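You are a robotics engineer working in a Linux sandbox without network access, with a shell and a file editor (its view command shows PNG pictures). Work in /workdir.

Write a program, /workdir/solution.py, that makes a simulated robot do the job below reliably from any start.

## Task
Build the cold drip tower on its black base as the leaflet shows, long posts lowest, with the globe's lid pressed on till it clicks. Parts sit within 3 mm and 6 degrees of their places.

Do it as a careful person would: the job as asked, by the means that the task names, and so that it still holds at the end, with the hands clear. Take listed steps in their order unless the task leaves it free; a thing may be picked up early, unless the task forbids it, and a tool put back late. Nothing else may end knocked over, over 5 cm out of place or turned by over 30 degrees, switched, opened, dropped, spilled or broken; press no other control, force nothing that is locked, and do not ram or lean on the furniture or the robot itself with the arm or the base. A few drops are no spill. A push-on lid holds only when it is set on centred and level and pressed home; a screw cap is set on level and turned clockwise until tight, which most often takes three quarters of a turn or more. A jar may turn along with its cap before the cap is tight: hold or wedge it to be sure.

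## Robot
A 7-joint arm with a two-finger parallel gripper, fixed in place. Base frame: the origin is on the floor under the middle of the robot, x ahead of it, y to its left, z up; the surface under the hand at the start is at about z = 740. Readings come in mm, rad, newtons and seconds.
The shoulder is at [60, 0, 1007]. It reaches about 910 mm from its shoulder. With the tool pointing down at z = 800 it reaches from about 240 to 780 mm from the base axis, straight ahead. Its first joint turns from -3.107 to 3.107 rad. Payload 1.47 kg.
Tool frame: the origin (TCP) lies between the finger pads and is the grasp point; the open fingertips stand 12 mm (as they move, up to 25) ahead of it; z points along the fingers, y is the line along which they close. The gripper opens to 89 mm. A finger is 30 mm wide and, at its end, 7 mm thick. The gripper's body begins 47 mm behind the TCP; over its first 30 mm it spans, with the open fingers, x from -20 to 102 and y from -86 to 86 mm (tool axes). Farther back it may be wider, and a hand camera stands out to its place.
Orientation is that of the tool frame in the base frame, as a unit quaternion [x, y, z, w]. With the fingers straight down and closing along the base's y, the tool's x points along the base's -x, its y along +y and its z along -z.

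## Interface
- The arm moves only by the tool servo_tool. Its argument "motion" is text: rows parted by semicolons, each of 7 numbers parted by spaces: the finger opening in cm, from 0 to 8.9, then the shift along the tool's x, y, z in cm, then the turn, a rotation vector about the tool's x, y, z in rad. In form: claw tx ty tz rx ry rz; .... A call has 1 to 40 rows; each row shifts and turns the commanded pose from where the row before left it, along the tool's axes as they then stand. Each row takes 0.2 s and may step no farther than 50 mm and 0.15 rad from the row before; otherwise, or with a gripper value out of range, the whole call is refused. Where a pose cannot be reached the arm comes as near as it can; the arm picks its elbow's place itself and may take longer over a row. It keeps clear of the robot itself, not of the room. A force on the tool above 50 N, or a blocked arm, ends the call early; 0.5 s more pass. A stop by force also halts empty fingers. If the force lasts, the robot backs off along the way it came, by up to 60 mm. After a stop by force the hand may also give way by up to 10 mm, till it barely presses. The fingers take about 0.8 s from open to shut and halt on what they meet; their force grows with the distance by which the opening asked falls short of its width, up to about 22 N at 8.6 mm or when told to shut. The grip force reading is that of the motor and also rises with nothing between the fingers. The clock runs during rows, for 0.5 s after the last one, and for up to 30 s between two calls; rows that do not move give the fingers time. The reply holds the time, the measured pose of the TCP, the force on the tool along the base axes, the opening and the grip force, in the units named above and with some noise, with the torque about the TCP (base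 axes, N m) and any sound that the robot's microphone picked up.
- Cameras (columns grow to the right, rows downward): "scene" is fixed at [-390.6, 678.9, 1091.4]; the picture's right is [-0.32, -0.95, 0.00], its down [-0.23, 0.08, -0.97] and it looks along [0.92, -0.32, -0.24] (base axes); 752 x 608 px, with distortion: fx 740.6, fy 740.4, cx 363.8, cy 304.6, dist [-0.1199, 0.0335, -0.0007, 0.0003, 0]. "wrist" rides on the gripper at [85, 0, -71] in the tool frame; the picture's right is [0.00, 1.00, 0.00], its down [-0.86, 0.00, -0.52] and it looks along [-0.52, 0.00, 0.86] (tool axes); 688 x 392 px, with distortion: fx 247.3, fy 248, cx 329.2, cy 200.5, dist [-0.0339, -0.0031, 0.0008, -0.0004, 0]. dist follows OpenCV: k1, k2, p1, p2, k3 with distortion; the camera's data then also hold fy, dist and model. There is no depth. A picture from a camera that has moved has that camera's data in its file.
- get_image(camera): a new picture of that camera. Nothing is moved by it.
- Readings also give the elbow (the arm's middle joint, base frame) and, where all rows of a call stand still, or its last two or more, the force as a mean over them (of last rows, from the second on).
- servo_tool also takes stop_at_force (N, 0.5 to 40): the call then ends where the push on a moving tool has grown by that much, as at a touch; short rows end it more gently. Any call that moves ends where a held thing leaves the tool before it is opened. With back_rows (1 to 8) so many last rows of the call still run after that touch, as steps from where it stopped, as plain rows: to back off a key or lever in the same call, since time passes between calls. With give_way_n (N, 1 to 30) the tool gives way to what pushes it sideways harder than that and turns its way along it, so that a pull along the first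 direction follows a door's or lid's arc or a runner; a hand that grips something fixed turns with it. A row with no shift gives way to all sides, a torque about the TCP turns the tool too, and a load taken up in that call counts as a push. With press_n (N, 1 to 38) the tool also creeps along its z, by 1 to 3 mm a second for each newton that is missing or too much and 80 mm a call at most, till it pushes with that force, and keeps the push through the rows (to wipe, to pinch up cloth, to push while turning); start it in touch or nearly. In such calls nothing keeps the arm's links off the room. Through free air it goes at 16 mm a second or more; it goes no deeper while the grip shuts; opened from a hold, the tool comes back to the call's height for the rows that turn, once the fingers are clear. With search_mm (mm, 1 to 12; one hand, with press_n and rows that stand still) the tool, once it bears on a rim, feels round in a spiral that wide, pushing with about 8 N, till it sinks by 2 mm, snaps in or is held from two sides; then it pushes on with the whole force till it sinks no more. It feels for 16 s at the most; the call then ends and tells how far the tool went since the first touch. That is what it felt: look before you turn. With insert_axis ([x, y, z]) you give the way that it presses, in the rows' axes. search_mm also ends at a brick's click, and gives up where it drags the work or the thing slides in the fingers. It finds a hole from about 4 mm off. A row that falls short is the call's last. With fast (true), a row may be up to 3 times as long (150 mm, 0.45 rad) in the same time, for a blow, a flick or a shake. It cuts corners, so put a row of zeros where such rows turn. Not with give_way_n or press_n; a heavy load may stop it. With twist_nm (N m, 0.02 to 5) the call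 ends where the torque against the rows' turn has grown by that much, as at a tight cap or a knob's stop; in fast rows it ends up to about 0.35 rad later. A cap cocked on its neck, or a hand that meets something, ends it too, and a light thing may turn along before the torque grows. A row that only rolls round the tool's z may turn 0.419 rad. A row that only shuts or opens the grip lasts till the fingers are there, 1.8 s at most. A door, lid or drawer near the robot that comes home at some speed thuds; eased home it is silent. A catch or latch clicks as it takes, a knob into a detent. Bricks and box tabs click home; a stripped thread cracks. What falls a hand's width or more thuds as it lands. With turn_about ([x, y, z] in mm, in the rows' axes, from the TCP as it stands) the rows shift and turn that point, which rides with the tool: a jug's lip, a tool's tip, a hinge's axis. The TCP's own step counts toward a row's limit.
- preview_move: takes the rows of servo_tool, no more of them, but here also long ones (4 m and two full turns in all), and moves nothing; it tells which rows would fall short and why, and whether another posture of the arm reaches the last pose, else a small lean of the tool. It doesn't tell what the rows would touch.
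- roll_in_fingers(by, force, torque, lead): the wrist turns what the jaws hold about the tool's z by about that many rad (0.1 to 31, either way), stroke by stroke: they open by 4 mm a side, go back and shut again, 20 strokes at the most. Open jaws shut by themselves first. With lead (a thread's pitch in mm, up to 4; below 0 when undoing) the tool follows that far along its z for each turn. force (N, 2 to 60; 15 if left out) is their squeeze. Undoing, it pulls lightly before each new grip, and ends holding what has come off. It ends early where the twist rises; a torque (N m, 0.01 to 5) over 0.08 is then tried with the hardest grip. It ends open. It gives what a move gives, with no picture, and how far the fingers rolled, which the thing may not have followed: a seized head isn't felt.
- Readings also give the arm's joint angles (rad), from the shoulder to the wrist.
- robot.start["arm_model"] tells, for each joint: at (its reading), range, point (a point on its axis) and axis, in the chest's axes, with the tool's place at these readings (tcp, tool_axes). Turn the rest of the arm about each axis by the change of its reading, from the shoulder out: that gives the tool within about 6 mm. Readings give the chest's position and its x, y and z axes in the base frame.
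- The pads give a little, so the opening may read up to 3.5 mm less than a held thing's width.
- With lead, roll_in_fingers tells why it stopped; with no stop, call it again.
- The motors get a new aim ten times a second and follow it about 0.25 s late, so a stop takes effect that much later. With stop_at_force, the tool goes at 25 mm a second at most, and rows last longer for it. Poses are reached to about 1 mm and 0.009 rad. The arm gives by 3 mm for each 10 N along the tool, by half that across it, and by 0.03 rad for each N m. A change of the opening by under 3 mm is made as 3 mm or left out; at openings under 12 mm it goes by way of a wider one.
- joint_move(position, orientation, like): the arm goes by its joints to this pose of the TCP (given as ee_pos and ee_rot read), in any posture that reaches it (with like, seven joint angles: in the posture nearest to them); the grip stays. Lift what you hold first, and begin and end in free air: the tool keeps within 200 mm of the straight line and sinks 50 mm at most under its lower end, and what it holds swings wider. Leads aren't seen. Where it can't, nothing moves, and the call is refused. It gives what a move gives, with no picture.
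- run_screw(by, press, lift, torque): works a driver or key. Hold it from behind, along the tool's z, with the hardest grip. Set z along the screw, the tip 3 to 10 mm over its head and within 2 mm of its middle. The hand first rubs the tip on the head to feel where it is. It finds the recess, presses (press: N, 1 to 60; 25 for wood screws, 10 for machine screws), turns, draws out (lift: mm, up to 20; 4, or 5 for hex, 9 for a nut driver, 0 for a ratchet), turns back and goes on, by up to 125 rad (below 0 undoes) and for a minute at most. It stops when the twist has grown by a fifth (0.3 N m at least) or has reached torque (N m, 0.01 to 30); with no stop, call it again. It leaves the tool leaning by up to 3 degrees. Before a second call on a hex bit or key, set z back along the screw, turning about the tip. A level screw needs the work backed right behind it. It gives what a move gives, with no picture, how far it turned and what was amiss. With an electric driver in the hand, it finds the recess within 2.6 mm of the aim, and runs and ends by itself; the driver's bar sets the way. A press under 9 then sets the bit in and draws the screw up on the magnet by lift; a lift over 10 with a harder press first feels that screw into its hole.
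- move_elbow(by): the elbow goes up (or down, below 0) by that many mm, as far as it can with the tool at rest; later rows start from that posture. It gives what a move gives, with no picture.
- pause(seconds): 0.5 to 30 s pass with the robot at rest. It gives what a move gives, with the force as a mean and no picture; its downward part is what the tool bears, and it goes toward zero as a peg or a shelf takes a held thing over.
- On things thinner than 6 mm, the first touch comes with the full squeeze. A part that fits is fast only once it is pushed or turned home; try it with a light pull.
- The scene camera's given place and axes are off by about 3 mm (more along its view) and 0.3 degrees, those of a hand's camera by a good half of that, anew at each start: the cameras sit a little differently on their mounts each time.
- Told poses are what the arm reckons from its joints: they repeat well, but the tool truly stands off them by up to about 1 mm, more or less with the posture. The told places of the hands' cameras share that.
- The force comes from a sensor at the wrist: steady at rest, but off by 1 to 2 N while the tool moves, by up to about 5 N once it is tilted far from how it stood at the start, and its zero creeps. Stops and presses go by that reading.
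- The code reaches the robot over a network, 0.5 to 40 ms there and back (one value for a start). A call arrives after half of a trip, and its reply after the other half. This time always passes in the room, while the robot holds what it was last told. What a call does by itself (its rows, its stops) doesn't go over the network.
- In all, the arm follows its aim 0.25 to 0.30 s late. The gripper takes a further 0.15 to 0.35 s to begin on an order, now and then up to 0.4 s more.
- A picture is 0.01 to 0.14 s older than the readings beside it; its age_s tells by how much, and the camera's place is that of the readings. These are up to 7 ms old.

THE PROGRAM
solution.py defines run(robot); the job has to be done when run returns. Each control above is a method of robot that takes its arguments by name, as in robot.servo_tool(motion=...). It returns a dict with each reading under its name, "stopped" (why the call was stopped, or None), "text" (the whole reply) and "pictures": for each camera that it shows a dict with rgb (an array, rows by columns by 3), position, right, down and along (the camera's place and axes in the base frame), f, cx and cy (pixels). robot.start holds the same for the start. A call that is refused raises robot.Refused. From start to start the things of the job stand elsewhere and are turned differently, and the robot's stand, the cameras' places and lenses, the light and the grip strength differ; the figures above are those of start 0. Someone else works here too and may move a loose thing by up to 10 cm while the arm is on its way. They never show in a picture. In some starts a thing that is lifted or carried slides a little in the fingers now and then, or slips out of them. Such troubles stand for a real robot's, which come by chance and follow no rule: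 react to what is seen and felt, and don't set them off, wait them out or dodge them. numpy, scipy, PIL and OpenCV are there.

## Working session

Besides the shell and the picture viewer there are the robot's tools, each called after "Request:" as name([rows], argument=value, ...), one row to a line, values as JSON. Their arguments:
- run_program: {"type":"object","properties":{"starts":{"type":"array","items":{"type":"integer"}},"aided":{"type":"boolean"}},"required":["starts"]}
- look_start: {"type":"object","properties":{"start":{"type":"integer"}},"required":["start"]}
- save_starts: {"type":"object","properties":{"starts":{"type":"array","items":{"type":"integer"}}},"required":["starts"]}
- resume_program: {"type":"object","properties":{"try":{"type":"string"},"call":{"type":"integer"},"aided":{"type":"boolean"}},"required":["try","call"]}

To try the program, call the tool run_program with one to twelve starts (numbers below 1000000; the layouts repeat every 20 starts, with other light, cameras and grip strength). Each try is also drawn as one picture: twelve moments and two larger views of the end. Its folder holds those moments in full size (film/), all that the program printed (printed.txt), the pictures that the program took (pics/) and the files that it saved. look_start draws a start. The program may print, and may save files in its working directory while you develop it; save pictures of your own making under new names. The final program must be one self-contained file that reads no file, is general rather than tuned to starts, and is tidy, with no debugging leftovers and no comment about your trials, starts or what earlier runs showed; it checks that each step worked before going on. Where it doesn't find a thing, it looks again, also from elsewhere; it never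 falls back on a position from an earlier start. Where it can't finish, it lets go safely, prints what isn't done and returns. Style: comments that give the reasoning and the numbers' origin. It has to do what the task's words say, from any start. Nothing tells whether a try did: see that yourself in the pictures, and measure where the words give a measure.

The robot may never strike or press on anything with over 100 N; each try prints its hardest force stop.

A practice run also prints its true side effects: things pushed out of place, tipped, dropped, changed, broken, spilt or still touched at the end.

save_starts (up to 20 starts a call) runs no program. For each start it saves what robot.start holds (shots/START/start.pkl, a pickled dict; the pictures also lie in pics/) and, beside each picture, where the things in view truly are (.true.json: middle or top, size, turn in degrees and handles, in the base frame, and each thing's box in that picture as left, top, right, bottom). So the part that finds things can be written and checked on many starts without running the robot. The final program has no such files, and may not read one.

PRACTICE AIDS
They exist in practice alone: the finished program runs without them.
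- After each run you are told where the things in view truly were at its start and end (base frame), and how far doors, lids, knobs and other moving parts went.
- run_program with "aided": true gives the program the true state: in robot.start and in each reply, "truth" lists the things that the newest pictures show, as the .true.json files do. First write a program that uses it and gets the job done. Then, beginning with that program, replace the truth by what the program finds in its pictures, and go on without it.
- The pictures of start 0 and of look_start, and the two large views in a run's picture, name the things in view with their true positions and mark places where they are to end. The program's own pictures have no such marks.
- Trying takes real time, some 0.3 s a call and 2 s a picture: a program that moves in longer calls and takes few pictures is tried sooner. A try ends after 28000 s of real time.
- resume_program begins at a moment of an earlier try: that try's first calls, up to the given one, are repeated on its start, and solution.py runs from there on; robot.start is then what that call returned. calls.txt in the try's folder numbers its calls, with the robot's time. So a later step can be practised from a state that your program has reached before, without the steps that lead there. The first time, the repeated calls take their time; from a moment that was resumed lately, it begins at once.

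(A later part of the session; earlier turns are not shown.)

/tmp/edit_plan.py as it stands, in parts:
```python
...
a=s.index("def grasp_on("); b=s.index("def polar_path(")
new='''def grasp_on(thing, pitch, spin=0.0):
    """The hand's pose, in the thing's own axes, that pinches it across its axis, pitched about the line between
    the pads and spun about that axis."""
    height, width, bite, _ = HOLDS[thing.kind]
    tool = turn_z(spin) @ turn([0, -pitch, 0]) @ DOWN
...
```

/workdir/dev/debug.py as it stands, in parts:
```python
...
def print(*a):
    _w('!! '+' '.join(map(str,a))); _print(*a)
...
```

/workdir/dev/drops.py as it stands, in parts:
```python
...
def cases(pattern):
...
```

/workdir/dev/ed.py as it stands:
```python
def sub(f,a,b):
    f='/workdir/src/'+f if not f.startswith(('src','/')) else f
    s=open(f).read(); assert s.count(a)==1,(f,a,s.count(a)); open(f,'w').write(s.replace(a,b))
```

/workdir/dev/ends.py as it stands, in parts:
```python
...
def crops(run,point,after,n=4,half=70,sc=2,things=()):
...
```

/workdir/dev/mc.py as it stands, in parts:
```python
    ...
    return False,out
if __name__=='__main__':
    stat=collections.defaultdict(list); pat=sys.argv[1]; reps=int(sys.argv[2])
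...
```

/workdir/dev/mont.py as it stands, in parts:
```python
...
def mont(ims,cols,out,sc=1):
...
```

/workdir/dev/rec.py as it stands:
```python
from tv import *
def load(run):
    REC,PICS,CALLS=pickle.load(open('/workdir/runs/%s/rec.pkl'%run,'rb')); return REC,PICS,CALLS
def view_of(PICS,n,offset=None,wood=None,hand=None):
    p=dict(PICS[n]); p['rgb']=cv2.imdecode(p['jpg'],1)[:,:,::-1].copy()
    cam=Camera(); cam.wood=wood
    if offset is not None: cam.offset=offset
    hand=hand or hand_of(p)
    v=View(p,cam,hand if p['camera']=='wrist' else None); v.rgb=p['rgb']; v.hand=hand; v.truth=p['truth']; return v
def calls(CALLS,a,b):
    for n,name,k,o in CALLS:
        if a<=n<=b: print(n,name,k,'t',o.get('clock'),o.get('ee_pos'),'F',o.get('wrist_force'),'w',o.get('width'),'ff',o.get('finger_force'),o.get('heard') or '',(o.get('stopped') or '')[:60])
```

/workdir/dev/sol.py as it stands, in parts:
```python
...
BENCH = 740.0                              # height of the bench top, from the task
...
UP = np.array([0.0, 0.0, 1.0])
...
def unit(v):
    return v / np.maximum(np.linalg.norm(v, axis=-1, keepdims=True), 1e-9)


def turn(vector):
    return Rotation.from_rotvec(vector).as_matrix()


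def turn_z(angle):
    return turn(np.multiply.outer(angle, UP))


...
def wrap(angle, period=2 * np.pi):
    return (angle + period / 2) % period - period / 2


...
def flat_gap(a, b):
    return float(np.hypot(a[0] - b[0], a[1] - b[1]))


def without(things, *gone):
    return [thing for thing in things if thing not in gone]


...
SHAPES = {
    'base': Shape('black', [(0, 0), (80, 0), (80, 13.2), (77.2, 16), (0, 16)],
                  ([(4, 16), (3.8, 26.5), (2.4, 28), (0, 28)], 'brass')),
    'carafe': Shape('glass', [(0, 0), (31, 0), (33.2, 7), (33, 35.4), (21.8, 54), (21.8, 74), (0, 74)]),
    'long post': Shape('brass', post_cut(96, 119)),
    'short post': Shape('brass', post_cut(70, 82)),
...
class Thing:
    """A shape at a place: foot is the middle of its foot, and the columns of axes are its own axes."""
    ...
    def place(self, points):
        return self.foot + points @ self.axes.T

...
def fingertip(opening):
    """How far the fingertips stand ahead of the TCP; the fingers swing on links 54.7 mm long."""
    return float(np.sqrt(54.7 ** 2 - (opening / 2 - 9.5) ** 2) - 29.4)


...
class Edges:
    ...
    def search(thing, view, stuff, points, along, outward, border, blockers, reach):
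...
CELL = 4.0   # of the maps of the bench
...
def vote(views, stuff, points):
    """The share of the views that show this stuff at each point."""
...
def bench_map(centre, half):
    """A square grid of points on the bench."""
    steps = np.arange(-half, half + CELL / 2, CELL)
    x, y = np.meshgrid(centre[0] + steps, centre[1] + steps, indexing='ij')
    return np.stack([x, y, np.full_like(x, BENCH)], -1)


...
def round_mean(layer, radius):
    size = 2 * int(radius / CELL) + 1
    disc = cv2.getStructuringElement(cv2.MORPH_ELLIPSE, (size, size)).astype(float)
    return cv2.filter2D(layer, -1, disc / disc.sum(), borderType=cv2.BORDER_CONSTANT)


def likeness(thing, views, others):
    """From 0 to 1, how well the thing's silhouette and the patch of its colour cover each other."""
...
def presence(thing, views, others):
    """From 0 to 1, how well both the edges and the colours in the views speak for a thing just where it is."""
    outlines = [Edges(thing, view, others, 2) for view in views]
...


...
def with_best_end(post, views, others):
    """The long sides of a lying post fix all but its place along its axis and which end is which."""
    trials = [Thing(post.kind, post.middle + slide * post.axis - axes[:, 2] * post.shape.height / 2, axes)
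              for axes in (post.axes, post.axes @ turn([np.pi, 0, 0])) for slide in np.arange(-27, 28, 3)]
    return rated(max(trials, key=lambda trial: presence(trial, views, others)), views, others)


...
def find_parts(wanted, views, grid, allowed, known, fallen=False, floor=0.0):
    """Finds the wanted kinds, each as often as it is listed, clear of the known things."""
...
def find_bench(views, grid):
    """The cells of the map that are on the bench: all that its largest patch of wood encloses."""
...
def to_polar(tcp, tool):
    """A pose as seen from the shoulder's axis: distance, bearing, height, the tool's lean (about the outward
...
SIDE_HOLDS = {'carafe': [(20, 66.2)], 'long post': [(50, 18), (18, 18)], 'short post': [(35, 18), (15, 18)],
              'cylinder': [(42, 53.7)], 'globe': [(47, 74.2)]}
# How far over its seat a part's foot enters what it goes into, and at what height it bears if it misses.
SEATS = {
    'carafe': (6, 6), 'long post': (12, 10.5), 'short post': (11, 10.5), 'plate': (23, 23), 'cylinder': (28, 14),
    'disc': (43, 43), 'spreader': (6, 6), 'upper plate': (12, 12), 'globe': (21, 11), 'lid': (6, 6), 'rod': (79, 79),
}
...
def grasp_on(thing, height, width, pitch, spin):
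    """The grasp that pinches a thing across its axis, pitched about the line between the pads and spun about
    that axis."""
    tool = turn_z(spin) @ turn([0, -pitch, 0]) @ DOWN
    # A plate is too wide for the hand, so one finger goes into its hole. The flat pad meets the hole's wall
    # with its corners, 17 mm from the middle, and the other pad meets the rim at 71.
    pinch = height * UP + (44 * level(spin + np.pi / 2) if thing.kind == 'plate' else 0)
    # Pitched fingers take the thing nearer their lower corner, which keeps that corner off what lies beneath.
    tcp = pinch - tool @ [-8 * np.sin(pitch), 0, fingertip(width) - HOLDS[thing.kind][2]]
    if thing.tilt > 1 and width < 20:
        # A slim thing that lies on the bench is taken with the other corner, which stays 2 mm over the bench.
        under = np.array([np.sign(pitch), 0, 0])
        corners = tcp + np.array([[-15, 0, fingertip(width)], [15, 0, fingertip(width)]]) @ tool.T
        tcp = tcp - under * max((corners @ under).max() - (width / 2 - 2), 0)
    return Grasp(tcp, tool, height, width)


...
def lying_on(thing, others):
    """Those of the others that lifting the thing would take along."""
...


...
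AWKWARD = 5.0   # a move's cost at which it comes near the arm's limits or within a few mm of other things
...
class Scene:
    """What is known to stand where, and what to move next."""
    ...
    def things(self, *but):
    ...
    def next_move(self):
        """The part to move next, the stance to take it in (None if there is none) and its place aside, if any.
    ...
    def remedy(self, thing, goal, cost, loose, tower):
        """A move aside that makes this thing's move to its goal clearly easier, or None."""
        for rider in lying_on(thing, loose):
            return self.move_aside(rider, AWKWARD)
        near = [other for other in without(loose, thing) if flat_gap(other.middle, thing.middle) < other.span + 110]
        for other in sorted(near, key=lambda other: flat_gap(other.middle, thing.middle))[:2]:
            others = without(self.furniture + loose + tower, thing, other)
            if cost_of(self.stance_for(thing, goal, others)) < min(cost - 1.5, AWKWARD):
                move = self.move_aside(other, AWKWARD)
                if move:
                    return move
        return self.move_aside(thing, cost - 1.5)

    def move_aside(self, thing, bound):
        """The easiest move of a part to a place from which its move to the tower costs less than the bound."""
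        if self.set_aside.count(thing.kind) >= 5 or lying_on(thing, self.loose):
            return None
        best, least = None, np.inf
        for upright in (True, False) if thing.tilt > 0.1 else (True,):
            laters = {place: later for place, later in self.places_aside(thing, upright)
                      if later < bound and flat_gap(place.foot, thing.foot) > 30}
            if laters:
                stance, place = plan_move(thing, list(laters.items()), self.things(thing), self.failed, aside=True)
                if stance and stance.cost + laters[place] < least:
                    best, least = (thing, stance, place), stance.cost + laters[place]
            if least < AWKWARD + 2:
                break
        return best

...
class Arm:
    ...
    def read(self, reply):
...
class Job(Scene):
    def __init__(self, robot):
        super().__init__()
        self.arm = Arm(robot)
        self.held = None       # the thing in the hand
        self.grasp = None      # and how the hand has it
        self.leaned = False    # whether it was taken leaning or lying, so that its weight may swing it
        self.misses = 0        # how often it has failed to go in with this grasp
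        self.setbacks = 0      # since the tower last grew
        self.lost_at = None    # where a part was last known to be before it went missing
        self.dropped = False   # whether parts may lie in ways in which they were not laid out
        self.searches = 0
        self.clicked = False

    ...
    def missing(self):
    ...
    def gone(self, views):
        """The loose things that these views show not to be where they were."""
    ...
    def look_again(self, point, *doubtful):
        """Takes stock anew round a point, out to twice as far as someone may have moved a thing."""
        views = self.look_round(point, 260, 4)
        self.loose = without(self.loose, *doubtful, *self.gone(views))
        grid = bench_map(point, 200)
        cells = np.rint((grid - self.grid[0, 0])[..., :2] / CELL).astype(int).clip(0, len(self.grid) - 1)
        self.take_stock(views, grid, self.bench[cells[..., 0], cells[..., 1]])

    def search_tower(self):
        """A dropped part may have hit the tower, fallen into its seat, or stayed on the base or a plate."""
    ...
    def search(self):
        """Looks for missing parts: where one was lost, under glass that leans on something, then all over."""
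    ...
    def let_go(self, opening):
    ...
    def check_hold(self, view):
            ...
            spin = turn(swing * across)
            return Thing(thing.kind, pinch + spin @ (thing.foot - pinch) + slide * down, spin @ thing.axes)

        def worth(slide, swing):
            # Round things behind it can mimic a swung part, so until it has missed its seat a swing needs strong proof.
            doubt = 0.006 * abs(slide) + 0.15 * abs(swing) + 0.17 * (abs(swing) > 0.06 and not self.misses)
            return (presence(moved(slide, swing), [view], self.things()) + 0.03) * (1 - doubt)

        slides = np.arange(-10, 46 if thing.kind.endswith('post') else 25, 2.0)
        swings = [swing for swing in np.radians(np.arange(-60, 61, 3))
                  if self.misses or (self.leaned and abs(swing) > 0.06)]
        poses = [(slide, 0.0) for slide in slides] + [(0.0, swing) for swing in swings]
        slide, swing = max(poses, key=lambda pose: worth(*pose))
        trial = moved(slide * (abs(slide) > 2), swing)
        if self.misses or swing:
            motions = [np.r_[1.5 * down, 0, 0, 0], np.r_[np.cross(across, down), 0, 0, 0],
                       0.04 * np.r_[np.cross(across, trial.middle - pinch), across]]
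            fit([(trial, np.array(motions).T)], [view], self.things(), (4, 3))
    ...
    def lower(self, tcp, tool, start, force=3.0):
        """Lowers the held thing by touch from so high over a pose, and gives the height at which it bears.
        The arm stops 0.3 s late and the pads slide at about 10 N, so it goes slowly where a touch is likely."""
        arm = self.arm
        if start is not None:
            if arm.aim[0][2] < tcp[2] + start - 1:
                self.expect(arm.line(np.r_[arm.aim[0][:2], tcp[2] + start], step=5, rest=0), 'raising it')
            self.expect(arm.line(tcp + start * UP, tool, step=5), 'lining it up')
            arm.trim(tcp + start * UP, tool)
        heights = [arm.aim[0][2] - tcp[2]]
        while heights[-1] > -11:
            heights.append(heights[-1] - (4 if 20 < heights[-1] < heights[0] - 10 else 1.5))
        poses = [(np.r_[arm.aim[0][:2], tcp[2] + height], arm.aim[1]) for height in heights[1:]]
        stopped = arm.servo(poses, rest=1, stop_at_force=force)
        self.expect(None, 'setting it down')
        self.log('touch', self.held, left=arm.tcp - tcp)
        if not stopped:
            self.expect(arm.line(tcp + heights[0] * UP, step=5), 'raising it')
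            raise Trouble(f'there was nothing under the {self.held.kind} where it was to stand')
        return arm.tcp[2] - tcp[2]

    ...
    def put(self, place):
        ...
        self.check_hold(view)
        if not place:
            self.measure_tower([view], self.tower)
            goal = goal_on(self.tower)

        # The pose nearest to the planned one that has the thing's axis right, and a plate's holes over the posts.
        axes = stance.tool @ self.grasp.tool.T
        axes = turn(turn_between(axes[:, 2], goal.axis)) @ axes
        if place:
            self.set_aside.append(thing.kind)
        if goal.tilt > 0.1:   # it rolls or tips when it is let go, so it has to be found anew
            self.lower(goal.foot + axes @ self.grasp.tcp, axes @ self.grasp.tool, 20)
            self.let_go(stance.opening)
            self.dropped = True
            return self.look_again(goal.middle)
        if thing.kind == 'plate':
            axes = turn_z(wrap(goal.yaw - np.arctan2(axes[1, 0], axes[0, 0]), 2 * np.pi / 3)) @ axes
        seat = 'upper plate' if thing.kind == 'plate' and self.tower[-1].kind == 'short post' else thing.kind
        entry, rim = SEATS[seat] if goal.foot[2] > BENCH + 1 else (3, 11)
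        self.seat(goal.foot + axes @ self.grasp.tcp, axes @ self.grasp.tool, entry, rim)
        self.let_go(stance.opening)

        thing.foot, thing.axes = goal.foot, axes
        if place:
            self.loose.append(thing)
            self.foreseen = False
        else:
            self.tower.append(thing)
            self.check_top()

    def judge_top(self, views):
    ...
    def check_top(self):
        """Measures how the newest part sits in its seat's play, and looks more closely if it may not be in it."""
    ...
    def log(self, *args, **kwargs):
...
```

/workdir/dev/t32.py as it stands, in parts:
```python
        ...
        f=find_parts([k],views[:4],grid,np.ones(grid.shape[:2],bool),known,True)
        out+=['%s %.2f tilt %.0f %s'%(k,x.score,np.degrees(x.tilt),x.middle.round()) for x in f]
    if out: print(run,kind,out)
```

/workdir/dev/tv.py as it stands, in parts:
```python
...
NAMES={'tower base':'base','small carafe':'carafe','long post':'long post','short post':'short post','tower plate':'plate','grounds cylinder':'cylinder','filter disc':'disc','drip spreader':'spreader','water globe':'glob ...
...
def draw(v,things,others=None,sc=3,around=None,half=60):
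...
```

```bash
cd /workdir; grep -B6 -A4 "shut to 0 mm at the plate" runs/023_start275/log.txt | cut -c1-190; echo; grep -A45 "DROP cylinder" runs/023_start262/log.txt | cut -c1-190
```

```text
  83 tower base support 0.66 moved [-0.2  0.3  0. ] ERR[-0.6  1.   0. ] tilt 0/0 yaw 0.1 TRIAL ERR[-0.7  1.3  0. ] tilt 0/0 yaw 0.2
  88 touch long post left [ 0.  -0.4 -0.1] F[-0.1  0.2  0.2] w17.9
  91 checked long post seated 0.75 astray 0.76 ERR[-1.1  0.6  0.5] tilt 0/0 TRIAL ERR[-1.5  0.6  0.3] tilt 1/0
91 plan plate cost 0.62 polar [633.1   0.5 764.    0.    0.   -0. ] opening 73.70 aside None cam [-0.3 -1.2  0.7] t 181.80 cpu 25.35
  93 seen plate there 0.76 ERR[-0.5  0.1  0. ] tilt 0/0 yaw 0.4
  106 found plate score 0.79 at [639.9 163.8 746. ] ERR[-0.1  0.8  0. ] tilt 0/0 yaw -0.2
!! Setback: the fingers shut to 0 mm at the plate
106 plan plate cost 0.60 polar [593.5   0.3 764.    0.    0.    0.2] opening 73.70 aside None cam [-0.3 -1.2  0.7] t 212.90 cpu 31.29
  108 seen plate there 0.76 ERR[-0.   0.4  0. ] tilt 0/0 yaw -0.2
  112 gripped plate  F[-0.4  0.3  0. ] w53.2
  114 hold plate slide 0.00 swing 0.00 there 0.70 ERR[-0.3 -0.2  0.1] tilt 0/0 yaw -0.2 TRIAL ERR[-0.3 -0.2  0.1] tilt 0/0 yaw -0.4

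DROP cylinder at row 5 tcp [575.4, 183.1, 993.9]
!! Setback: the cylinder slipped out of the fingers while on the way
  188 tower base support 0.71 moved [0.  0.4 0. ] ERR[ 0.1 -0.5 -0. ] tilt 0/0 yaw -0.0 TRIAL ERR[ 0.1 -0.1 -0. ] tilt 0/0 yaw -0.0
  188 checked plate seated 0.78 astray 0.79 ERR[ 0.  -0.2 -0. ] tilt 0/0 yaw 0.0 TRIAL ERR[ 0.1 -0.5  0.2] tilt 0/0 yaw -0.2
  204 found short post score 0.75 at [234.7 580.7 791. ] ERR[ 0.7 -0.3  0. ] tilt 0/0
  204 found cylinder score 0.32 at [706.9 185.6 770.1] ERR[102.9  58.6   2.1] tilt 23/71
204 plan globe cost 0.40 polar [619.3   0.3 842.4   0.    0.    0.1] opening 67.30 aside [587.9 227.  753. ] cam [ 0.1  0.2 -0.9] t 416.60 cpu 56.13
  206 seen globe there 0.17 ERR[-41.5 -23.1  10. ] tilt 0/59
  214 found globe score 0.31 at [604.6 141.3 779.8] ERR[-93.4 -42.7   1.8] tilt 58/59
!! Setback: the globe was not where it had been seen
214 plan cylinder cost 0.60 polar [678.5   0.3 805.1  -0.2  -0.1   0.4] opening 73.70 aside None cam [ 0.1  0.2 -0.9] t 441.70 cpu 62.86
  216 seen cylinder there 0.18 ERR[103.   59.    1.9] tilt 23/71
  225 found cylinder score 0.33 at [687.9 177.9 771.8] ERR[83.9 50.9  3.8] tilt 66/71
!! Setback: the cylinder was not where it had been seen
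225 plan cylinder cost 4.83 polar [680.5   0.3 793.5  -0.3  -0.    0.2] opening 73.70 aside None cam [ 0.1  0.2 -0.9] t 467.60 cpu 68.58
  227 seen cylinder there 0.22 ERR[83.9 50.7  4.1] tilt 66/71
  240 found cylinder score 0.38 at [677.6 189.4 772.1] ERR[73.6 62.4  4.1] tilt 58/71
!! Setback: the fingers shut to 72 mm at the cylinder
240 plan cylinder cost 3.44 polar [670.8   0.3 797.3  -0.2  -0.    0.4] opening 67.70 aside None cam [ 0.1  0.2 -0.9] t 500.50 cpu 75.83
  242 seen cylinder there 0.19 ERR[73.6 62.3  4.2] tilt 58/71
  254 found cylinder score 0.36 at [670.  191.  769.1] ERR[66.  64.   1.1] tilt 68/71
!! Setback: the hand met something at the cylinder
254 plan globe cost 3.59 polar [583.3   0.3 812.7  -0.5  -0.1   0.6] opening 67.30 aside [587.9 227.  753. ] cam [ 0.1  0.2 -0.9] t 529.20 cpu 78.80
  256 seen globe there 0.23 ERR[-53.4 -43.   -4.5] tilt 59/0
    STOP 258 stopped in row 4: the force on the tool passed its limit at 50 N (the readings are from after the stop); the commanded pose is now the measured one
  268 found globe score 0.34 at [617.3 136.  777.5] ERR[-41.7 -48.  -10.5] tilt 63/0
!! Setback: the hand met something at the globe
268 plan globe cost 5.63 polar [580.3   0.2 785.7   0.2   0.3   0.8] opening 88 aside [651.7 290.6 753. ] cam [ 0.1  0.2 -0.9] t 557.00 cpu 82.17
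  270 seen globe there 0.23 ERR[-42.  -47.8 -10.4] tilt 63/0
!! Setback: the hand met something at the globe
  298 found short post score 0.75 at [234.5 580.9 791. ] ERR[ 0.5 -0.1  0. ] tilt 0/0
298 plan cylinder cost 2.80 polar [610.2   0.3 786.4   0.7  -0.3   0. ] opening 61.70 aside None cam [ 0.1  0.2 -0.9] t 614.80 cpu 90.67
  300 seen cylinder there 0.25 ERR[66.2 64.2  1.1] tilt 68/71
!! Setback: while reaching for it: the arm fell short
301 plan cylinder cost 2.80 polar [610.4   0.3 786.3   0.7  -0.3   0.1] opening 61.70 aside None cam [ 0.1  0.2 -0.9] t 626.10 cpu 91.19
  303 seen cylinder there 0.25 ERR[66.1 64.1  1.1] tilt 68/71
!! Setback: while reaching for it: the arm fell short
!! Not done. Not on the tower: cylinder, disc, spreader, short post, short post, short post, plate, globe, lid, rod. The lid has not clicked.
real time 1145 cpu 91
```

```bash
cd /workdir; grep -A8 "DROP lid" runs/023_start263/log.txt | cut -c1-170; grep -A6 "DROP disc" runs/023_start272/log.txt | cut -c1-170; grep -A26 "DROP long" runs/023_start274/log.txt | grep -v "touch\|tower" | cut -c1-170;  grep -h DROP runs/023*/log.txt runs/021*/log.txt | awk '{print $NF}' | tr -d ']' | sort -n | tr '\n' ' '
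```

```text
DROP lid at row 18 tcp [495.8, 152.4, 1213.2]
!! Setback: the lid slipped out of the fingers while on the way
  409 found lid score 0.47 at [447.3 183.6 872.8] ERR[ 221.3 1151.6  863.8] tilt 0/0
  409 tower plate support 0.48 moved [0.6 0.  0. ] ERR[-0.5  0.5 -0. ] tilt 0/0 yaw 0.4 TRIAL ERR[ 0.1  0.6 -0. ] tilt 0/0 yaw 0.3
  409 checked globe seated 0.54 astray 0.55 ERR[ 0.7  0.5 -0. ] tilt 0/0 TRIAL ERR[0.4 1.2 0.1] tilt 1/0
!! Setback: there is no way to take the lid
!! Setback: no lid is to be seen
!! Setback: no lid is to be seen
!! Setback: no lid is to be seen
DROP disc at row 4 tcp [616.5, 82.8, 1016.9]
!! Setback: the disc slipped out of the fingers while on the way
    HEARD 179 thud, thud
  192 tower plate support 0.56 moved [0.1 0.2 0. ] ERR[-0.5 -0.1  0. ] tilt 0/0 yaw -0.5 TRIAL ERR[-0.3  0.2  0. ] tilt 0/0 yaw -0.5
  192 checked cylinder seated 0.39 astray 0.40 ERR[-0.2  0.2 -0. ] tilt 0/0 TRIAL ERR[-4.  -0.3  1.7] tilt 6/0
192 plan globe cost 1.76 polar [714.8   0.5 839.3  -0.1  -0.2   0.2] opening 67.30 aside [651.6 290.5 753. ] cam [-0.2 -0.3  1.9] t 380.40 cpu 37.24
  194 seen globe there 0.22 ERR[  5.9   3.1 -21.8] tilt 31/61
DROP long post at row 12 tcp [468.5, 327.6, 951.8]
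!! Setback: the long post slipped out of the fingers while on the way
  65 found long post score 0.68 at [345.  438.4 748.9] ERR[ 20.  -10.6  -0.1] tilt 90/90
  69 checked carafe seated 0.57 astray 0.65 ERR[-1.1 -0.8 -0. ] tilt 0/0 TRIAL ERR[0.3 0.3 0.2] tilt 2/0
69 plan long post cost 5.17 polar [527.6   0.9 769.9   0.9   0.1   1.7] opening 38.00 aside [433.7 139.  740. ] cam [-1.2  0.7 -1.6] t 143.10 cpu 29.38
  71 seen long post there 0.68 ERR[ 19.9 -11.    0.2] tilt 90/90
  77 gripped long post  F[-0.2 -0.1  1.9] w17.9
  79 hold long post slide 0.00 swing 0.00 there 0.72 ERR[ 20.2 -10.6   0.3] tilt 90/90 TRIAL ERR[ 20.2 -10.6   0.3] tilt 90/90
  81 hold long post slide 0.00 swing 0.00 there 0.60 ERR[ 0.6  0.3 22.6] tilt 0/179 TRIAL ERR[ 0.6  0.3 22.6] tilt 0/179
!! Setback: while lining it up: the arm fell short
  84 hold long post slide 0.00 swing -9.00 there 0.63 ERR[-0.5  1.2 15.5] tilt 0/178 TRIAL ERR[ 0.4 -1.8 15.9] tilt 9/178
  126 checked long post seated 0.42 astray 0.52 ERR[-2.   6.3  0.5] tilt 0/180 TRIAL ERR[-0.1  2.9  0.4] tilt 1/180
  132 checked long post seated 0.27 astray 0.55 ERR[-2.8  6.5  0.5] tilt 0/180 TRIAL ERR[0.  0.2 3.2] tilt 1/180
!! Setback: the long post is not in its seat
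132 plan long post cost 0.54 polar [522.3   0.7 852.   -0.    0.    0. ] opening 38.00 aside None cam [-0.3  0.7 -1.6] t 254.30 cpu 37.98
  134 seen long post there 0.50 ERR[ 0.1 -1.8  3.2] tilt 1/180
886.2 897.6 898.1 911.6 917.8 918.1 919.9 920.3 920.5 926.9 951.8 952.4 952.9 953.0 953.3 953.3 953.5 954.1 955.2 965.8 966.6 967.0 967.1 967.4 967.6 967.6 976.1 979.3 981.9 982.6 982.9 993.2 993.4 993.7 993.9 994.0 995.9 999.8 1001.3 1001.3 1002.3 1015.5 1015.9 1016.0 1016.9 1017.2 1017.3 1017.9 1022.2 1023.2 1036.3 1036.6 1070.2 1071.2 1072.4 1073.3 1104.2 1104.9 1105.9 1109.9 1161.7 1162.3 1197.7 1197.7 1197.8 1198.1 1198.9 1213.2 
```

```bash
cd /workdir/dev; cat > t36.py <<'E'
from drops import *
ims=[]
for pat in ('023_start274','021_start241'):
  for run,kind,ks,views,known,point,t in cases(pat):
    if kind!='long post' or not t or t['tilt']<80: continue
    vs=views[:4]; grid=bench_map(point,200)
    f=find_parts([kind],vs,grid,np.ones(grid.shape[:2],bool),known,True)
    if not f: continue
    p=f[0]; print(run,p.score,p.middle-t['centre'])
    for axes in (p.axes,p.axes@turn([np.pi,0,0])):
        tr=[Thing(kind,p.middle+s*p.axis-axes[:,2]*59.5,axes) for s in np.arange(-27,28,3)]
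        print(np.array([presence(x,vs,known) for x in tr])); print('   lik',np.array([likeness(x,vs,known) for x in tr]))
    if np.linalg.norm(p.middle-t['centre'])>10: ims+=[draw(v,[p],known+[p],sc=3,around=p.middle,half=60) for v in vs]
mont(ims,4,'/tmp/v/a.png')
E
python3 t36.py
```

```text
023_start274 0.67987852186176 [ 19.98 -10.62  -0.06]
[0.53 0.54 0.59 0.6  0.6  0.61 0.62 0.64 0.65 0.69 0.65 0.62 0.59 0.58 0.56 0.54 0.52 0.5  0.49]
   lik [0.61 0.65 0.68 0.7  0.71 0.72 0.74 0.76 0.77 0.78 0.76 0.73 0.71 0.69 0.67 0.64 0.62 0.6  0.58]
[0.7  0.76 0.75 0.7  0.67 0.65 0.62 0.59 0.56 0.54 0.52 0.5  0.48 0.46 0.45 0.43 0.42 0.4  0.38]
   lik [0.78 0.82 0.83 0.79 0.76 0.73 0.71 0.68 0.66 0.63 0.6  0.58 0.56 0.54 0.52 0.5  0.49 0.47 0.44]
021_start241 0.7985836991990067 [-0.35  0.58  0.12]
[0.5  0.53 0.54 0.57 0.6  0.63 0.66 0.69 0.72 0.81 0.75 0.7  0.68 0.66 0.64 0.63 0.61 0.59 0.57]
   lik [0.58 0.61 0.64 0.67 0.69 0.72 0.75 0.78 0.82 0.84 0.83 0.79 0.76 0.73 0.72 0.7  0.68 0.67 0.65]
[0.62 0.69 0.66 0.64 0.63 0.62 0.63 0.62 0.64 0.63 0.59 0.57 0.55 0.53 0.52 0.51 0.49 0.48 0.47]
   lik [0.73 0.76 0.76 0.75 0.75 0.74 0.73 0.73 0.73 0.71 0.68 0.65 0.63 0.61 0.59 0.58 0.56 0.54 0.52]
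```

View /tmp/v/a.png

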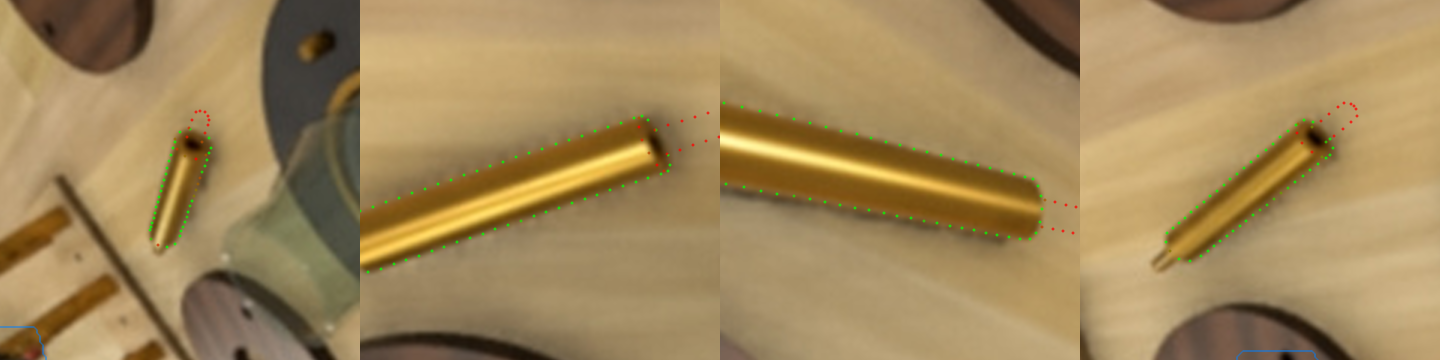

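```bash
cd /workdir/dev; python3 - <<'E'
from ed import sub
sub('30_find.py',"for slide in np.arange(-27, 28, 3)]","for slide in np.arange(-51, 52, 3)]")
E
cd ..; cat src/[0-9]*.py > dev/sol.py; cd dev; python3 t36.py | grep start; cat > t37.py <<'E'
from ends import *
ims=[]
for s,p in [(279,[632,69,746]),(260,[555,248,778]),(261,[441,212,746]),(276,[582,87,754])]:
    r='023_start%d'%s; R,P,C=load(r); ims+=crops(r,p,max(P)-24,n=3,half=110,sc=2,things=[Thing(*t) for t in R[-1]['things'] if t[0] in('rod','disc')])
mont(ims,3,'/tmp/v/a.png')
E
python3 t37.py; python3 - <<'E'
import cv2; i=cv2.imread('/tmp/v/a.png'); cv2.imwrite('/tmp/v/a.png',cv2.resize(i,None,fx=.75,fy=.75,interpolation=cv2.INTER_AREA))
E
```

```text
023_start274 0.770616647526683 [-0.18 -0.52 -0.07]
021_start241 0.7985836991990067 [-0.35  0.58  0.12]Traceback (most recent call last):
  File "/workdir/dev/t36.py", line 14, in <module>
    mont(ims,4,'/tmp/v/a.png')
    ~~~~^^^^^^^^^^^^^^^^^^^^^^
  File "/workdir/dev/mont.py", line 4, in mont
    h=max(i.shape[0] for i in ims); w=max(i.shape[1] for i in ims)
ValueError: max() iterable argument is empty
```

View /tmp/v/a.png

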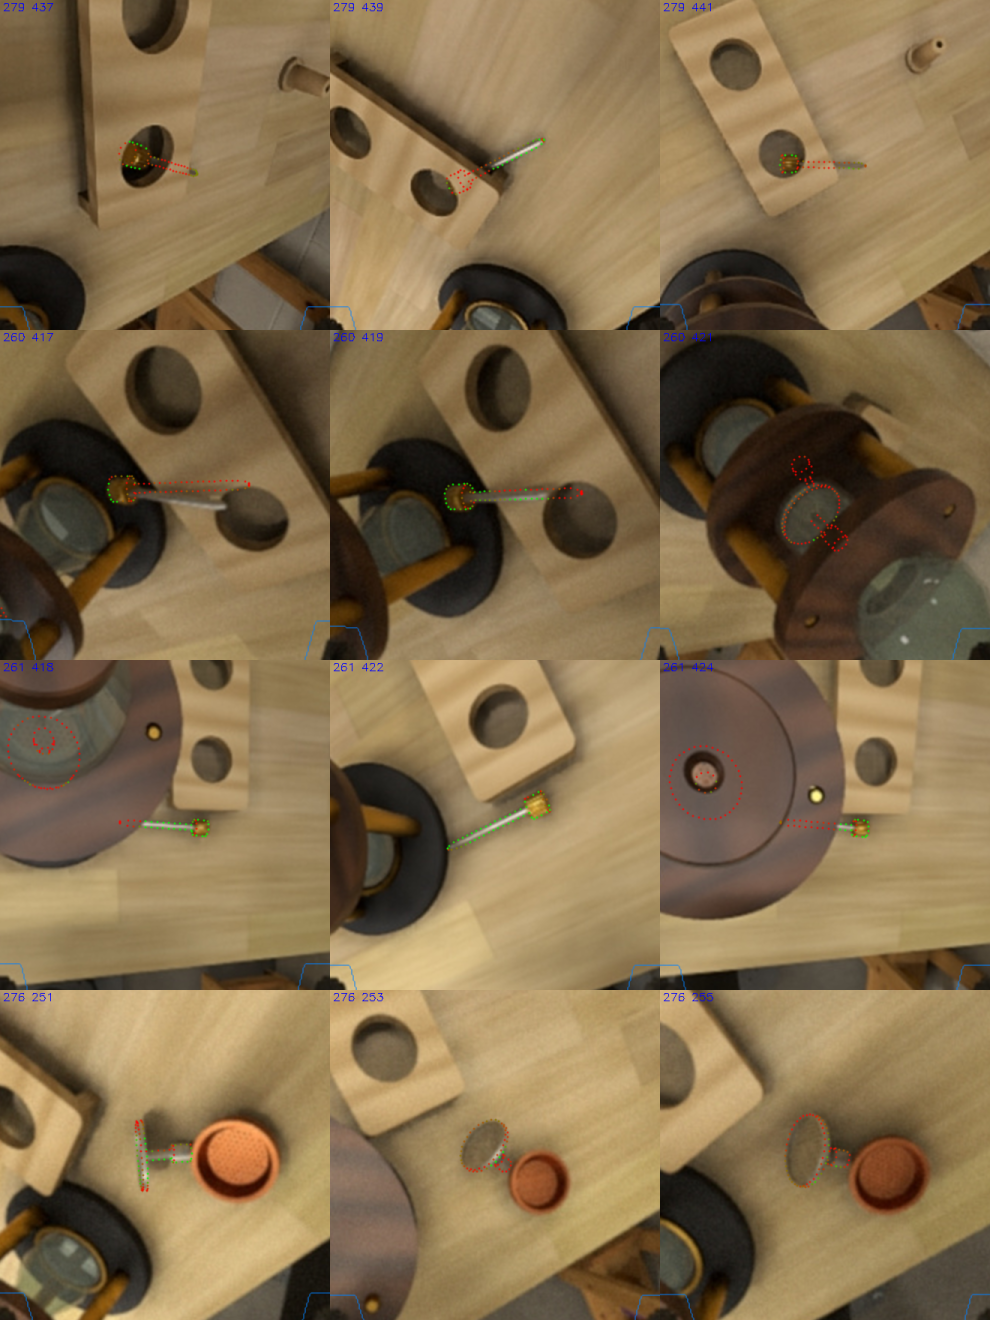

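```bash
cd /workdir/runs; python3 - <<'E'
import glob,re,collections,os
tot=collections.Counter(); n=0; with_=0
for d in sorted(glob.glob('0*')):
    f=d+'/log.txt' if os.path.exists(d+'/log.txt') else d+'/printed.txt'
    if not os.path.exists(f) or int(d[:3])<10 or d.startswith(('022','019')): continue
    L=open(f).read().splitlines(); real=[]; h=None
    for l in L:
        if l.startswith('DROP'): h=l
        m=re.search(r'the (.*) slipped out of the fingers while (.*)',l)
        if m:
            if not h: real.append((m[1],m[2]))
            h=None
    n+=1; with_+=bool(real); tot.update(k for k,_ in real)
    if real: print(d,real,'BUILT' if any('is built' in l for l in L) else 'no')
print(n,with_,tot)
E
```

```text
014_start13 [('spreader', 'on the way')] BUILT
014_start2 [('short post', 'on the way')] BUILT
014_start3 [('rod', 'lifting it')] BUILT
014_start4 [('carafe', 'on the way')] BUILT
015_start26 [('spreader', 'on the way')] BUILT
017_start26 [('short post', 'on the way')] BUILT
017_start44 [('long post', 'on the way')] BUILT
018_start200 [('short post', 'on the way')] BUILT
018_start201 [('short post', 'on the way')] BUILT
018_start206 [('plate', 'on the way')] no
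018_start208 [('spreader', 'lifting it'), ('spreader', 'on the way'), ('short post', 'on the way')] BUILT
020_start221 [('long post', 'on the way')] no
020_start231 [('cylinder', 'lifting it'), ('cylinder', 'lifting it')] no
021_start243 [('short post', 'on the way')] no
021_start245 [('plate', 'on the way'), ('cylinder', 'lifting it')] BUILT
021_start246 [('short post', 'on the way'), ('short post', 'on the way')] no
021_start247 [('plate', 'on the way')] no
023_start272 [('globe', 'lifting it')] no
023_start273 [('disc', 'on the way'), ('short post', 'on the way'), ('short post', 'on the way')] BUILT
023_start277 [('globe', 'raising it')] no
117 20 Counter({'short post': 10, 'spreader': 4, 'plate': 3, 'cylinder': 3, 'long post': 2, 'globe': 2, 'rod': 1, 'carafe': 1, 'disc': 1})
```

```bash
cd /workdir/dev; cat > t38.py <<'E'
from rec import *
R,P,C=load('023_start277'); ims=[]
for r in R:
    if r['tag']=='hold' and r['pic'] in (44,46,53):
        v=view_of(P,r['pic'],r['offset'],r['wood'],r['hand']); th=Thing(*r['thing']); oth=[Thing(*t) for t in r['things']]
        across=r['hand'][1][:,1]; down=unit(across*across[2]-UP)
        T=[Thing(th.kind,th.foot+s*down,th.axes) for s in np.arange(-20,25,2.)]
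        print(r['pic'],np.array([presence(t,[v],oth) for t in T])); print('  ',np.array([likeness(t,[v],oth) for t in T]))
        ims+=[draw(v,[th],oth,sc=2,around=th.middle,half=110)]
        if r['pic']==46: ims+=[draw(v,[T[18]],oth,sc=2,around=th.middle,half=110)]
mont(ims,4,'/tmp/v/a.png')
E
python3 t38.py; grep -h " hold " ../runs/017*/log.txt ../runs/02[013]*/log.txt | awk '{for(i=1;i<=NF;i++) if($i=="slide" && ($(i+1)>4||$(i+1)<-4)) print}' | cut -c1-170
```

```text
44 [0.5  0.5  0.49 0.48 0.48 0.48 0.47 0.46 0.46 0.46 0.48 0.49 0.49 0.47 0.46 0.45 0.43 0.44 0.41 0.43 0.41 0.42 0.4 ]
   [0.96 0.96 0.96 0.96 0.96 0.96 0.96 0.96 0.96 0.96 0.96 0.96 0.96 0.96 0.96 0.96 0.96 0.96 0.95 0.95 0.94 0.94 0.93]
46 [0.08 0.07 0.08 0.1  0.1  0.12 0.13 0.16 0.2  0.22 0.23 0.22 0.25 0.29 0.35 0.39 0.42 0.45 0.45 0.46 0.46 0.45 0.43]
   [0.9  0.9  0.9  0.91 0.91 0.91 0.92 0.92 0.92 0.92 0.93 0.93 0.93 0.94 0.94 0.94 0.94 0.94 0.94 0.94 0.94 0.93 0.93]
53 [0.15 0.15 0.14 0.15 0.11 0.12 0.12 0.12 0.1  0.33 0.39 0.24 0.23 0.22 0.22 0.17 0.2  0.21 0.23 0.16 0.15 0.2  0.19]
   [0.71 0.73 0.75 0.76 0.78 0.79 0.81 0.82 0.83 0.84 0.85 0.85 0.84 0.84 0.83 0.83 0.83 0.83 0.84 0.85 0.85 0.86 0.86]
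  40 hold carafe slide 6.00 swing 0.00 there 0.51 ERR[-2.   0.6 -0.5] tilt 0/0 TRIAL ERR[-2.   0.6 -6.5] tilt 0/0
  36 hold carafe slide -8.00 swing 0.00 there 0.46 ERR[-0.2  0.7 -0.3] tilt 0/0 TRIAL ERR[-0.2  0.7  7.7] tilt 0/0
  38 hold carafe slide 8.00 swing 0.00 there 0.44 ERR[0.3 0.1 7.9] tilt 0/0 TRIAL ERR[ 0.3  0.1 -0.1] tilt 0/0
  218 hold short post slide 24.00 swing 0.00 there 0.55 ERR[-0.8 -0.2 22.6] tilt 0/1 TRIAL ERR[-0.8 -0.2 -1.4] tilt 0/1
  62 hold carafe slide -10.00 swing 0.00 there 0.44 ERR[-0.4  0.6  0.4] tilt 0/0 TRIAL ERR[-0.4  0.6 10.4] tilt 0/0
  64 hold carafe slide 10.00 swing 0.00 there 0.47 ERR[-0.7 -0.2  9.7] tilt 0/0 TRIAL ERR[-0.7 -0.2 -0.3] tilt 0/0
  46 hold carafe slide 6.00 swing 0.00 there 0.59 ERR[-0.6  0.3  7.2] tilt 0/0 TRIAL ERR[-0.6  0.3  1.2] tilt 0/0
  285 hold cylinder slide 6.00 swing 0.00 there 0.40 ERR[-2.3  0.8  4.1] tilt 0/19 TRIAL ERR[-2.6  2.3 -2.3] tilt 2/19
  317 hold globe slide 20.00 swing 0.00 there 0.56 ERR[0.6 1.1 1.6] tilt 0/6 TRIAL ERR[  0.2   0.2 -18.3] tilt 1/6
  38 hold carafe slide 8.00 swing 0.00 there 0.45 ERR[-1.9 -1.3  0.4] tilt 0/0 TRIAL ERR[-1.9 -1.3 -7.6] tilt 0/0
  72 hold long post slide 24.00 swing 0.00 there 0.56 ERR[ 0.2  0.2 24. ] tilt 0/1 TRIAL ERR[0.1 0.2 0. ] tilt 0/1
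  281 hold long post slide 24.00 swing 0.00 there 0.72 ERR[-4.4  0.1 20.5] tilt 0/1 TRIAL ERR[-4.4  0.2 -3.5] tilt 0/1
  444 hold globe slide 18.00 swing 0.00 there 0.56 ERR[1.3 1.1 0.8] tilt 0/2 TRIAL ERR[  1.3   1.1 -17.2] tilt 0/2
  107 hold long post slide -6.00 swing 0.00 there 0.75 ERR[-0.2 -0.4 -6. ] tilt 0/0 TRIAL ERR[-0.1 -0.4  0. ] tilt 0/0
  388 hold short post slide -10.00 swing 0.00 there 0.18 ERR[ -3.3   0.2 -56.2] tilt 0/2 TRIAL ERR[ -3.2   0.2 -46.2] tilt 1/2
  252 hold cylinder slide 6.00 swing 0.00 there 0.40 ERR[-0.1 -1.   2.6] tilt 0/2 TRIAL ERR[-0.1 -1.  -3.4] tilt 0/2
  459 hold disc slide 10.00 swing 0.00 there 0.38 ERR[ 0.3 -1.3 -0.9] tilt 0/0 TRIAL ERR[  0.3  -1.3 -10.9] tilt 0/0
  688 hold spreader slide -8.00 swing 0.00 there 0.52 ERR[ 0.8  0.4 -5.1] tilt 7/13 TRIAL ERR[0.1 0.8 2.9] tilt 7/13
  181 hold disc slide 6.00 swing 0.00 there 0.28 ERR[-1.8 -4.1  0.1] tilt 0/11 TRIAL ERR[-1.9 -4.  -5.9] tilt 0/11
  302 hold short post slide -6.00 swing 0.00 there 0.64 ERR[-0.8 -0.2  0. ] tilt 0/1 TRIAL ERR[-0.8 -0.2  6. ] tilt 0/1
  179 hold cylinder slide -6.00 swing 0.00 there 0.38 ERR[ 1.7  3.2 -0. ] tilt 90/90 TRIAL ERR[1.7 3.2 6. ] tilt 90/90
  148 hold plate slide 6.00 swing 0.00 there 0.67 ERR[-0.2  0.2  6.3] tilt 0/1 yaw -0.6 TRIAL ERR[-0.2  0.2  0.3] tilt 0/1 yaw -0.5
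  46 hold globe slide 16.00 swing 0.00 there 0.46 ERR[ 0.1  2.  -0. ] tilt 59/58 TRIAL ERR[  7.3   5.1 -13.9] tilt 59/58
  355 hold globe slide -6.00 swing 0.00 there 0.39 ERR[ 0.8  0.4 -0.1] tilt 0/18 TRIAL ERR[0.8 0.4 5.9] tilt 0/18
  613 hold globe slide -6.00 swing 0.00 there 0.53 ERR[ 6.8 10.   8. ] tilt 0/32 TRIAL ERR[ 6.4  9.3 14. ] tilt 1/32
  98 hold long post slide -6.00 swing 0.00 there 0.74 ERR[-0.3 -1.7 -6.1] tilt 0/0 TRIAL ERR[-0.3 -1.7 -0.1] tilt 0/0
```

View /tmp/v/a.png

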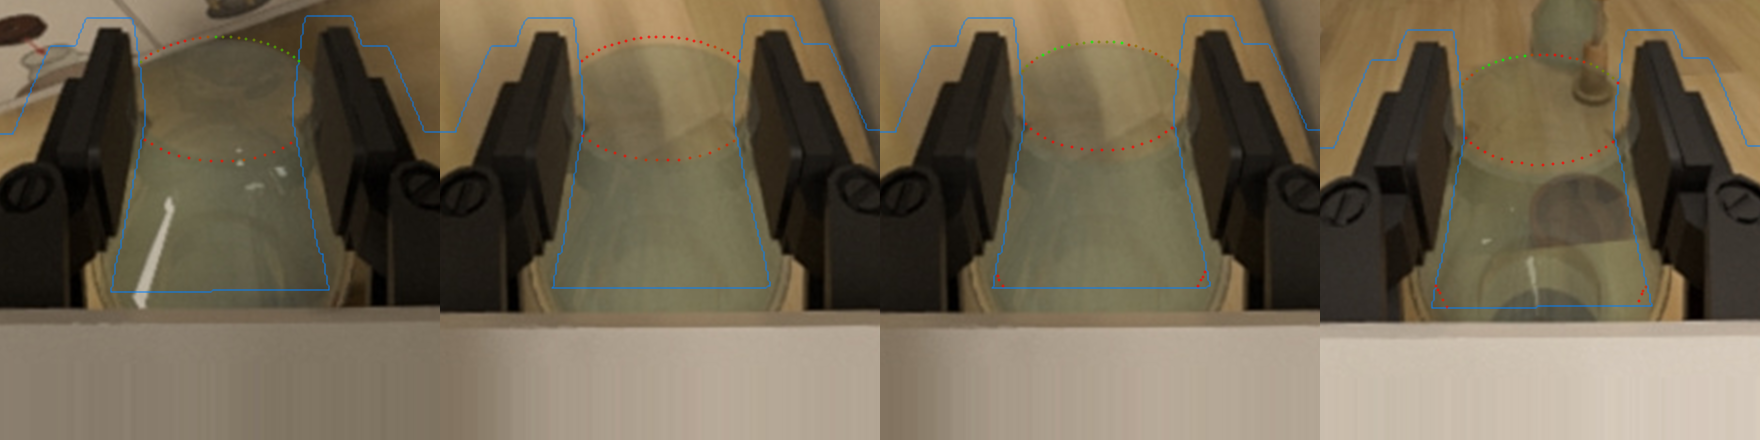

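```bash
cd /workdir/dev; python3 - <<'E'
from ed import sub
# 1 slides
sub('60_job.py','''        slides = np.arange(-10, 46 if thing.kind.endswith('post') else 25, 2.0)
''','''        # Only a post is long enough to slide far. Of glass too little shows between the fingers, so the touch
        # at its seat is asked first.
        slides = np.arange(-10, 46 if thing.kind.endswith('post') else 11, 2.0)
        if thing.shape.stuff == 'glass' and not self.misses:
            slides = [0.0]
''')
sub('60_job.py',"while heights[-1] > -11:","while heights[-1] > -16:")
# 2 set aside
sub('60_job.py','''        if place:
            self.set_aside.append(thing.kind)
        if goal.tilt > 0.1:   # it rolls or tips when it is let go, so it has to be found anew
            self.lower(goal.foot + axes @ self.grasp.tcp, axes @ self.grasp.tool, 20)
            self.let_go(stance.opening)
            self.dropped = True
            return self.look_again(goal.middle)
        if thing.kind == 'plate':
            axes = turn_z(wrap(goal.yaw - np.arctan2(axes[1, 0], axes[0, 0]), 2 * np.pi / 3)) @ axes
        seat = 'upper plate' if thing.kind == 'plate' and self.tower[-1].kind == 'short post' else thing.kind
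        entry, rim = SEATS[seat] if goal.foot[2] > BENCH + 1 else (3, 11)
        self.seat(goal.foot + axes @ self.grasp.tcp, axes @ self.grasp.tool, entry, rim)
        self.let_go(stance.opening)

        thing.foot, thing.axes = goal.foot, axes
        if place:
            self.loose.append(thing)
            self.foreseen = False
        else:
            self.tower.append(thing)
            self.check_top()
''','''        if thing.kind == 'plate' and goal.tilt < 0.1:
            axes = turn_z(wrap(goal.yaw - np.arctan2(axes[1, 0], axes[0, 0]), 2 * np.pi / 3)) @ axes
        tcp, tool = goal.foot + axes @ self.grasp.tcp, axes @ self.grasp.tool
        if goal.tilt > 0.1 or goal.foot[2] < BENCH + 1:   # on the bare bench there is no seat to feel for
            self.lower(tcp, tool, 20)
        else:
            upper = thing.kind == 'plate' and self.tower[-1].kind == 'short post'
            self.seat(tcp, tool, *SEATS['upper plate' if upper else thing.kind])
        self.let_go(stance.opening)

        if place:   # it may roll or tip when it is let go, so it is found anew
            self.set_aside.append(thing.kind)
            self.strewn = True
            self.look_again(goal.middle)
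        else:
            self.tower.append(Thing(thing.kind, goal.foot, axes))
            self.check_top()
''')
s=open('/workdir/src/60_job.py').read().replace('self.dropped = False   #','self.strewn = False    #').replace('self.dropped','self.strewn'); open('/workdir/src/60_job.py','w').write(s)
# 3 glass together
sub('60_job.py','''        self.loose = without(self.loose, *doubtful, *self.gone(views))
        grid = bench_map(point, 200)
''','''        self.loose = without(self.loose, *doubtful, *self.gone(views))
        if any(SHAPES[kind].stuff == 'glass' for kind in self.missing()):   # glass is told apart by comparison only
            self.loose = [thing for thing in self.loose
                          if thing.shape.stuff != 'glass' or flat_gap(thing.middle, point) > 140]
        grid = bench_map(point, 200)
''')
# 4 neighbours
sub('45_order.py','''        for other in sorted(near, key=lambda other: flat_gap(other.middle, thing.middle))[:2]:
''','''        near = sorted(near, key=lambda other: flat_gap(other.middle, thing.middle))[:2]
        for other in near:
''')
sub('45_order.py','''        return self.move_aside(thing, cost - 1.5)
''','''        move = self.move_aside(thing, cost - 1.5)
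        if not move and near and thing.tilt > 0.1 and np.isinf(cost):   # it may be hemmed in even for that
            return self.move_aside(near[0], AWKWARD)
        return move
''')
sub('45_order.py',"or lying_on(thing, self.loose):","or lying_on(thing, self.things(thing)):")
# 5 rod by its shaft
sub('40_plan.py',"'cylinder': [(42, 53.7)], 'globe': [(47, 74.2)]}","'cylinder': [(42, 53.7)], 'globe': [(47, 74.2)], 'rod': [(62, 6), (40, 6)]}")
sub('40_plan.py','''    if thing.tilt > 1 and width < 20:
        # A slim thing that lies on the bench is taken with the other corner, which stays 2 mm over the bench.
        under = np.array([np.sign(pitch), 0, 0])
        corners = tcp + np.array([[-15, 0, fingertip(width)], [15, 0, fingertip(width)]]) @ tool.T
        tcp = tcp - under * max((corners @ under).max() - (width / 2 - 2), 0)
''','''    if thing.tilt > 1 and width < 20:
        # A slim thing that lies is taken with the other corner, which stays 2 mm over what it lies on.
        under, depth = np.array([np.sign(pitch), 0, 0]), np.clip(thing.place(pinch)[2] - BENCH - 2, 2, max(width, 12) / 2 - 2)
        corners = tcp + np.array([[-15, 0, fingertip(width)], [15, 0, fingertip(width)]]) @ tool.T
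        tcp = tcp - under * max((corners @ under).max() - depth, 0)
''')
E
cd ..; cat src/[0-9]*.py > dev/sol.py; cd dev; cat > t39.py <<'E'
from rec import *
import time
def scene_of(run,idx=-1):
    R,P,C=load(run); r=R[idx]; T=[Thing(*t) for t in r['things']]; s=Scene()
    s.furniture=[t for t in T if t.shape.stuff=='wood']; rest=[t for t in T if t.shape.stuff!='wood']
    i=[t.kind for t in rest].index('base'); s.loose,s.tower=rest[:i],rest[i:]
    vs=[view_of(P,k,r['offset'],r['wood']) for k in sorted(P)[3:11]]
    grid=bench_map(s.tower[0].foot,500); wood=find_bench(vs,grid)&(round_mean(vote(vs,'wood',grid),8)>0.6)
    s.bare=np.dstack([grid,CELL*ndimage.distance_transform_edt(wood)])[::4,::4].reshape(-1,4)
    return s,r
if __name__=='__main__':
  for n in sys.argv[1:]:
    s,r=scene_of(n); t0=time.time(); th,st,pl=s.next_move()
    tr=[(t['centre'],t['tilt']) for t in r['truth'] if NAMES.get(t['name'])==th.kind]
    print(n,th.kind,th.middle,'tilt %.0f'%np.degrees(th.tilt),tr,'|',st and (round(st.cost,1),st.grasp.height,to_polar(st.tcp,st.tool)),pl and pl.middle,'%.0fs'%(time.time()-t0))
E
python3 t39.py 023_start279 023_start260 023_start261 023_start276 023_start278
```

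```text
023_start279 rod [632.97  69.65 746.25] tilt 87 [([632.0, 69.0, 746.0], 86)] | None None 0s
023_start260 rod [551.52 247.46 758.36] tilt 80 [([555.0, 248.0, 778.0], 107)] | None None 1s
023_start261 rod [439.98 213.47 746.04] tilt 86 [([441.0, 212.0, 746.0], 85)] | None None 4s
023_start276 spreader [573.96  40.2  748.  ] tilt 0 [([574.0, 40.0, 748.0], 0)] | (np.float64(0.4), 11.5, array([515.53,   0.08, 769.11,   0.  ,   0.  ,   0.79])) [635.92 -18.56 748.  ] 16s
023_start278 cylinder [ 962.91 -208.91  765.02] tilt 90 [([963.0, -207.0, 767.0], 90)] | None None 3s
```

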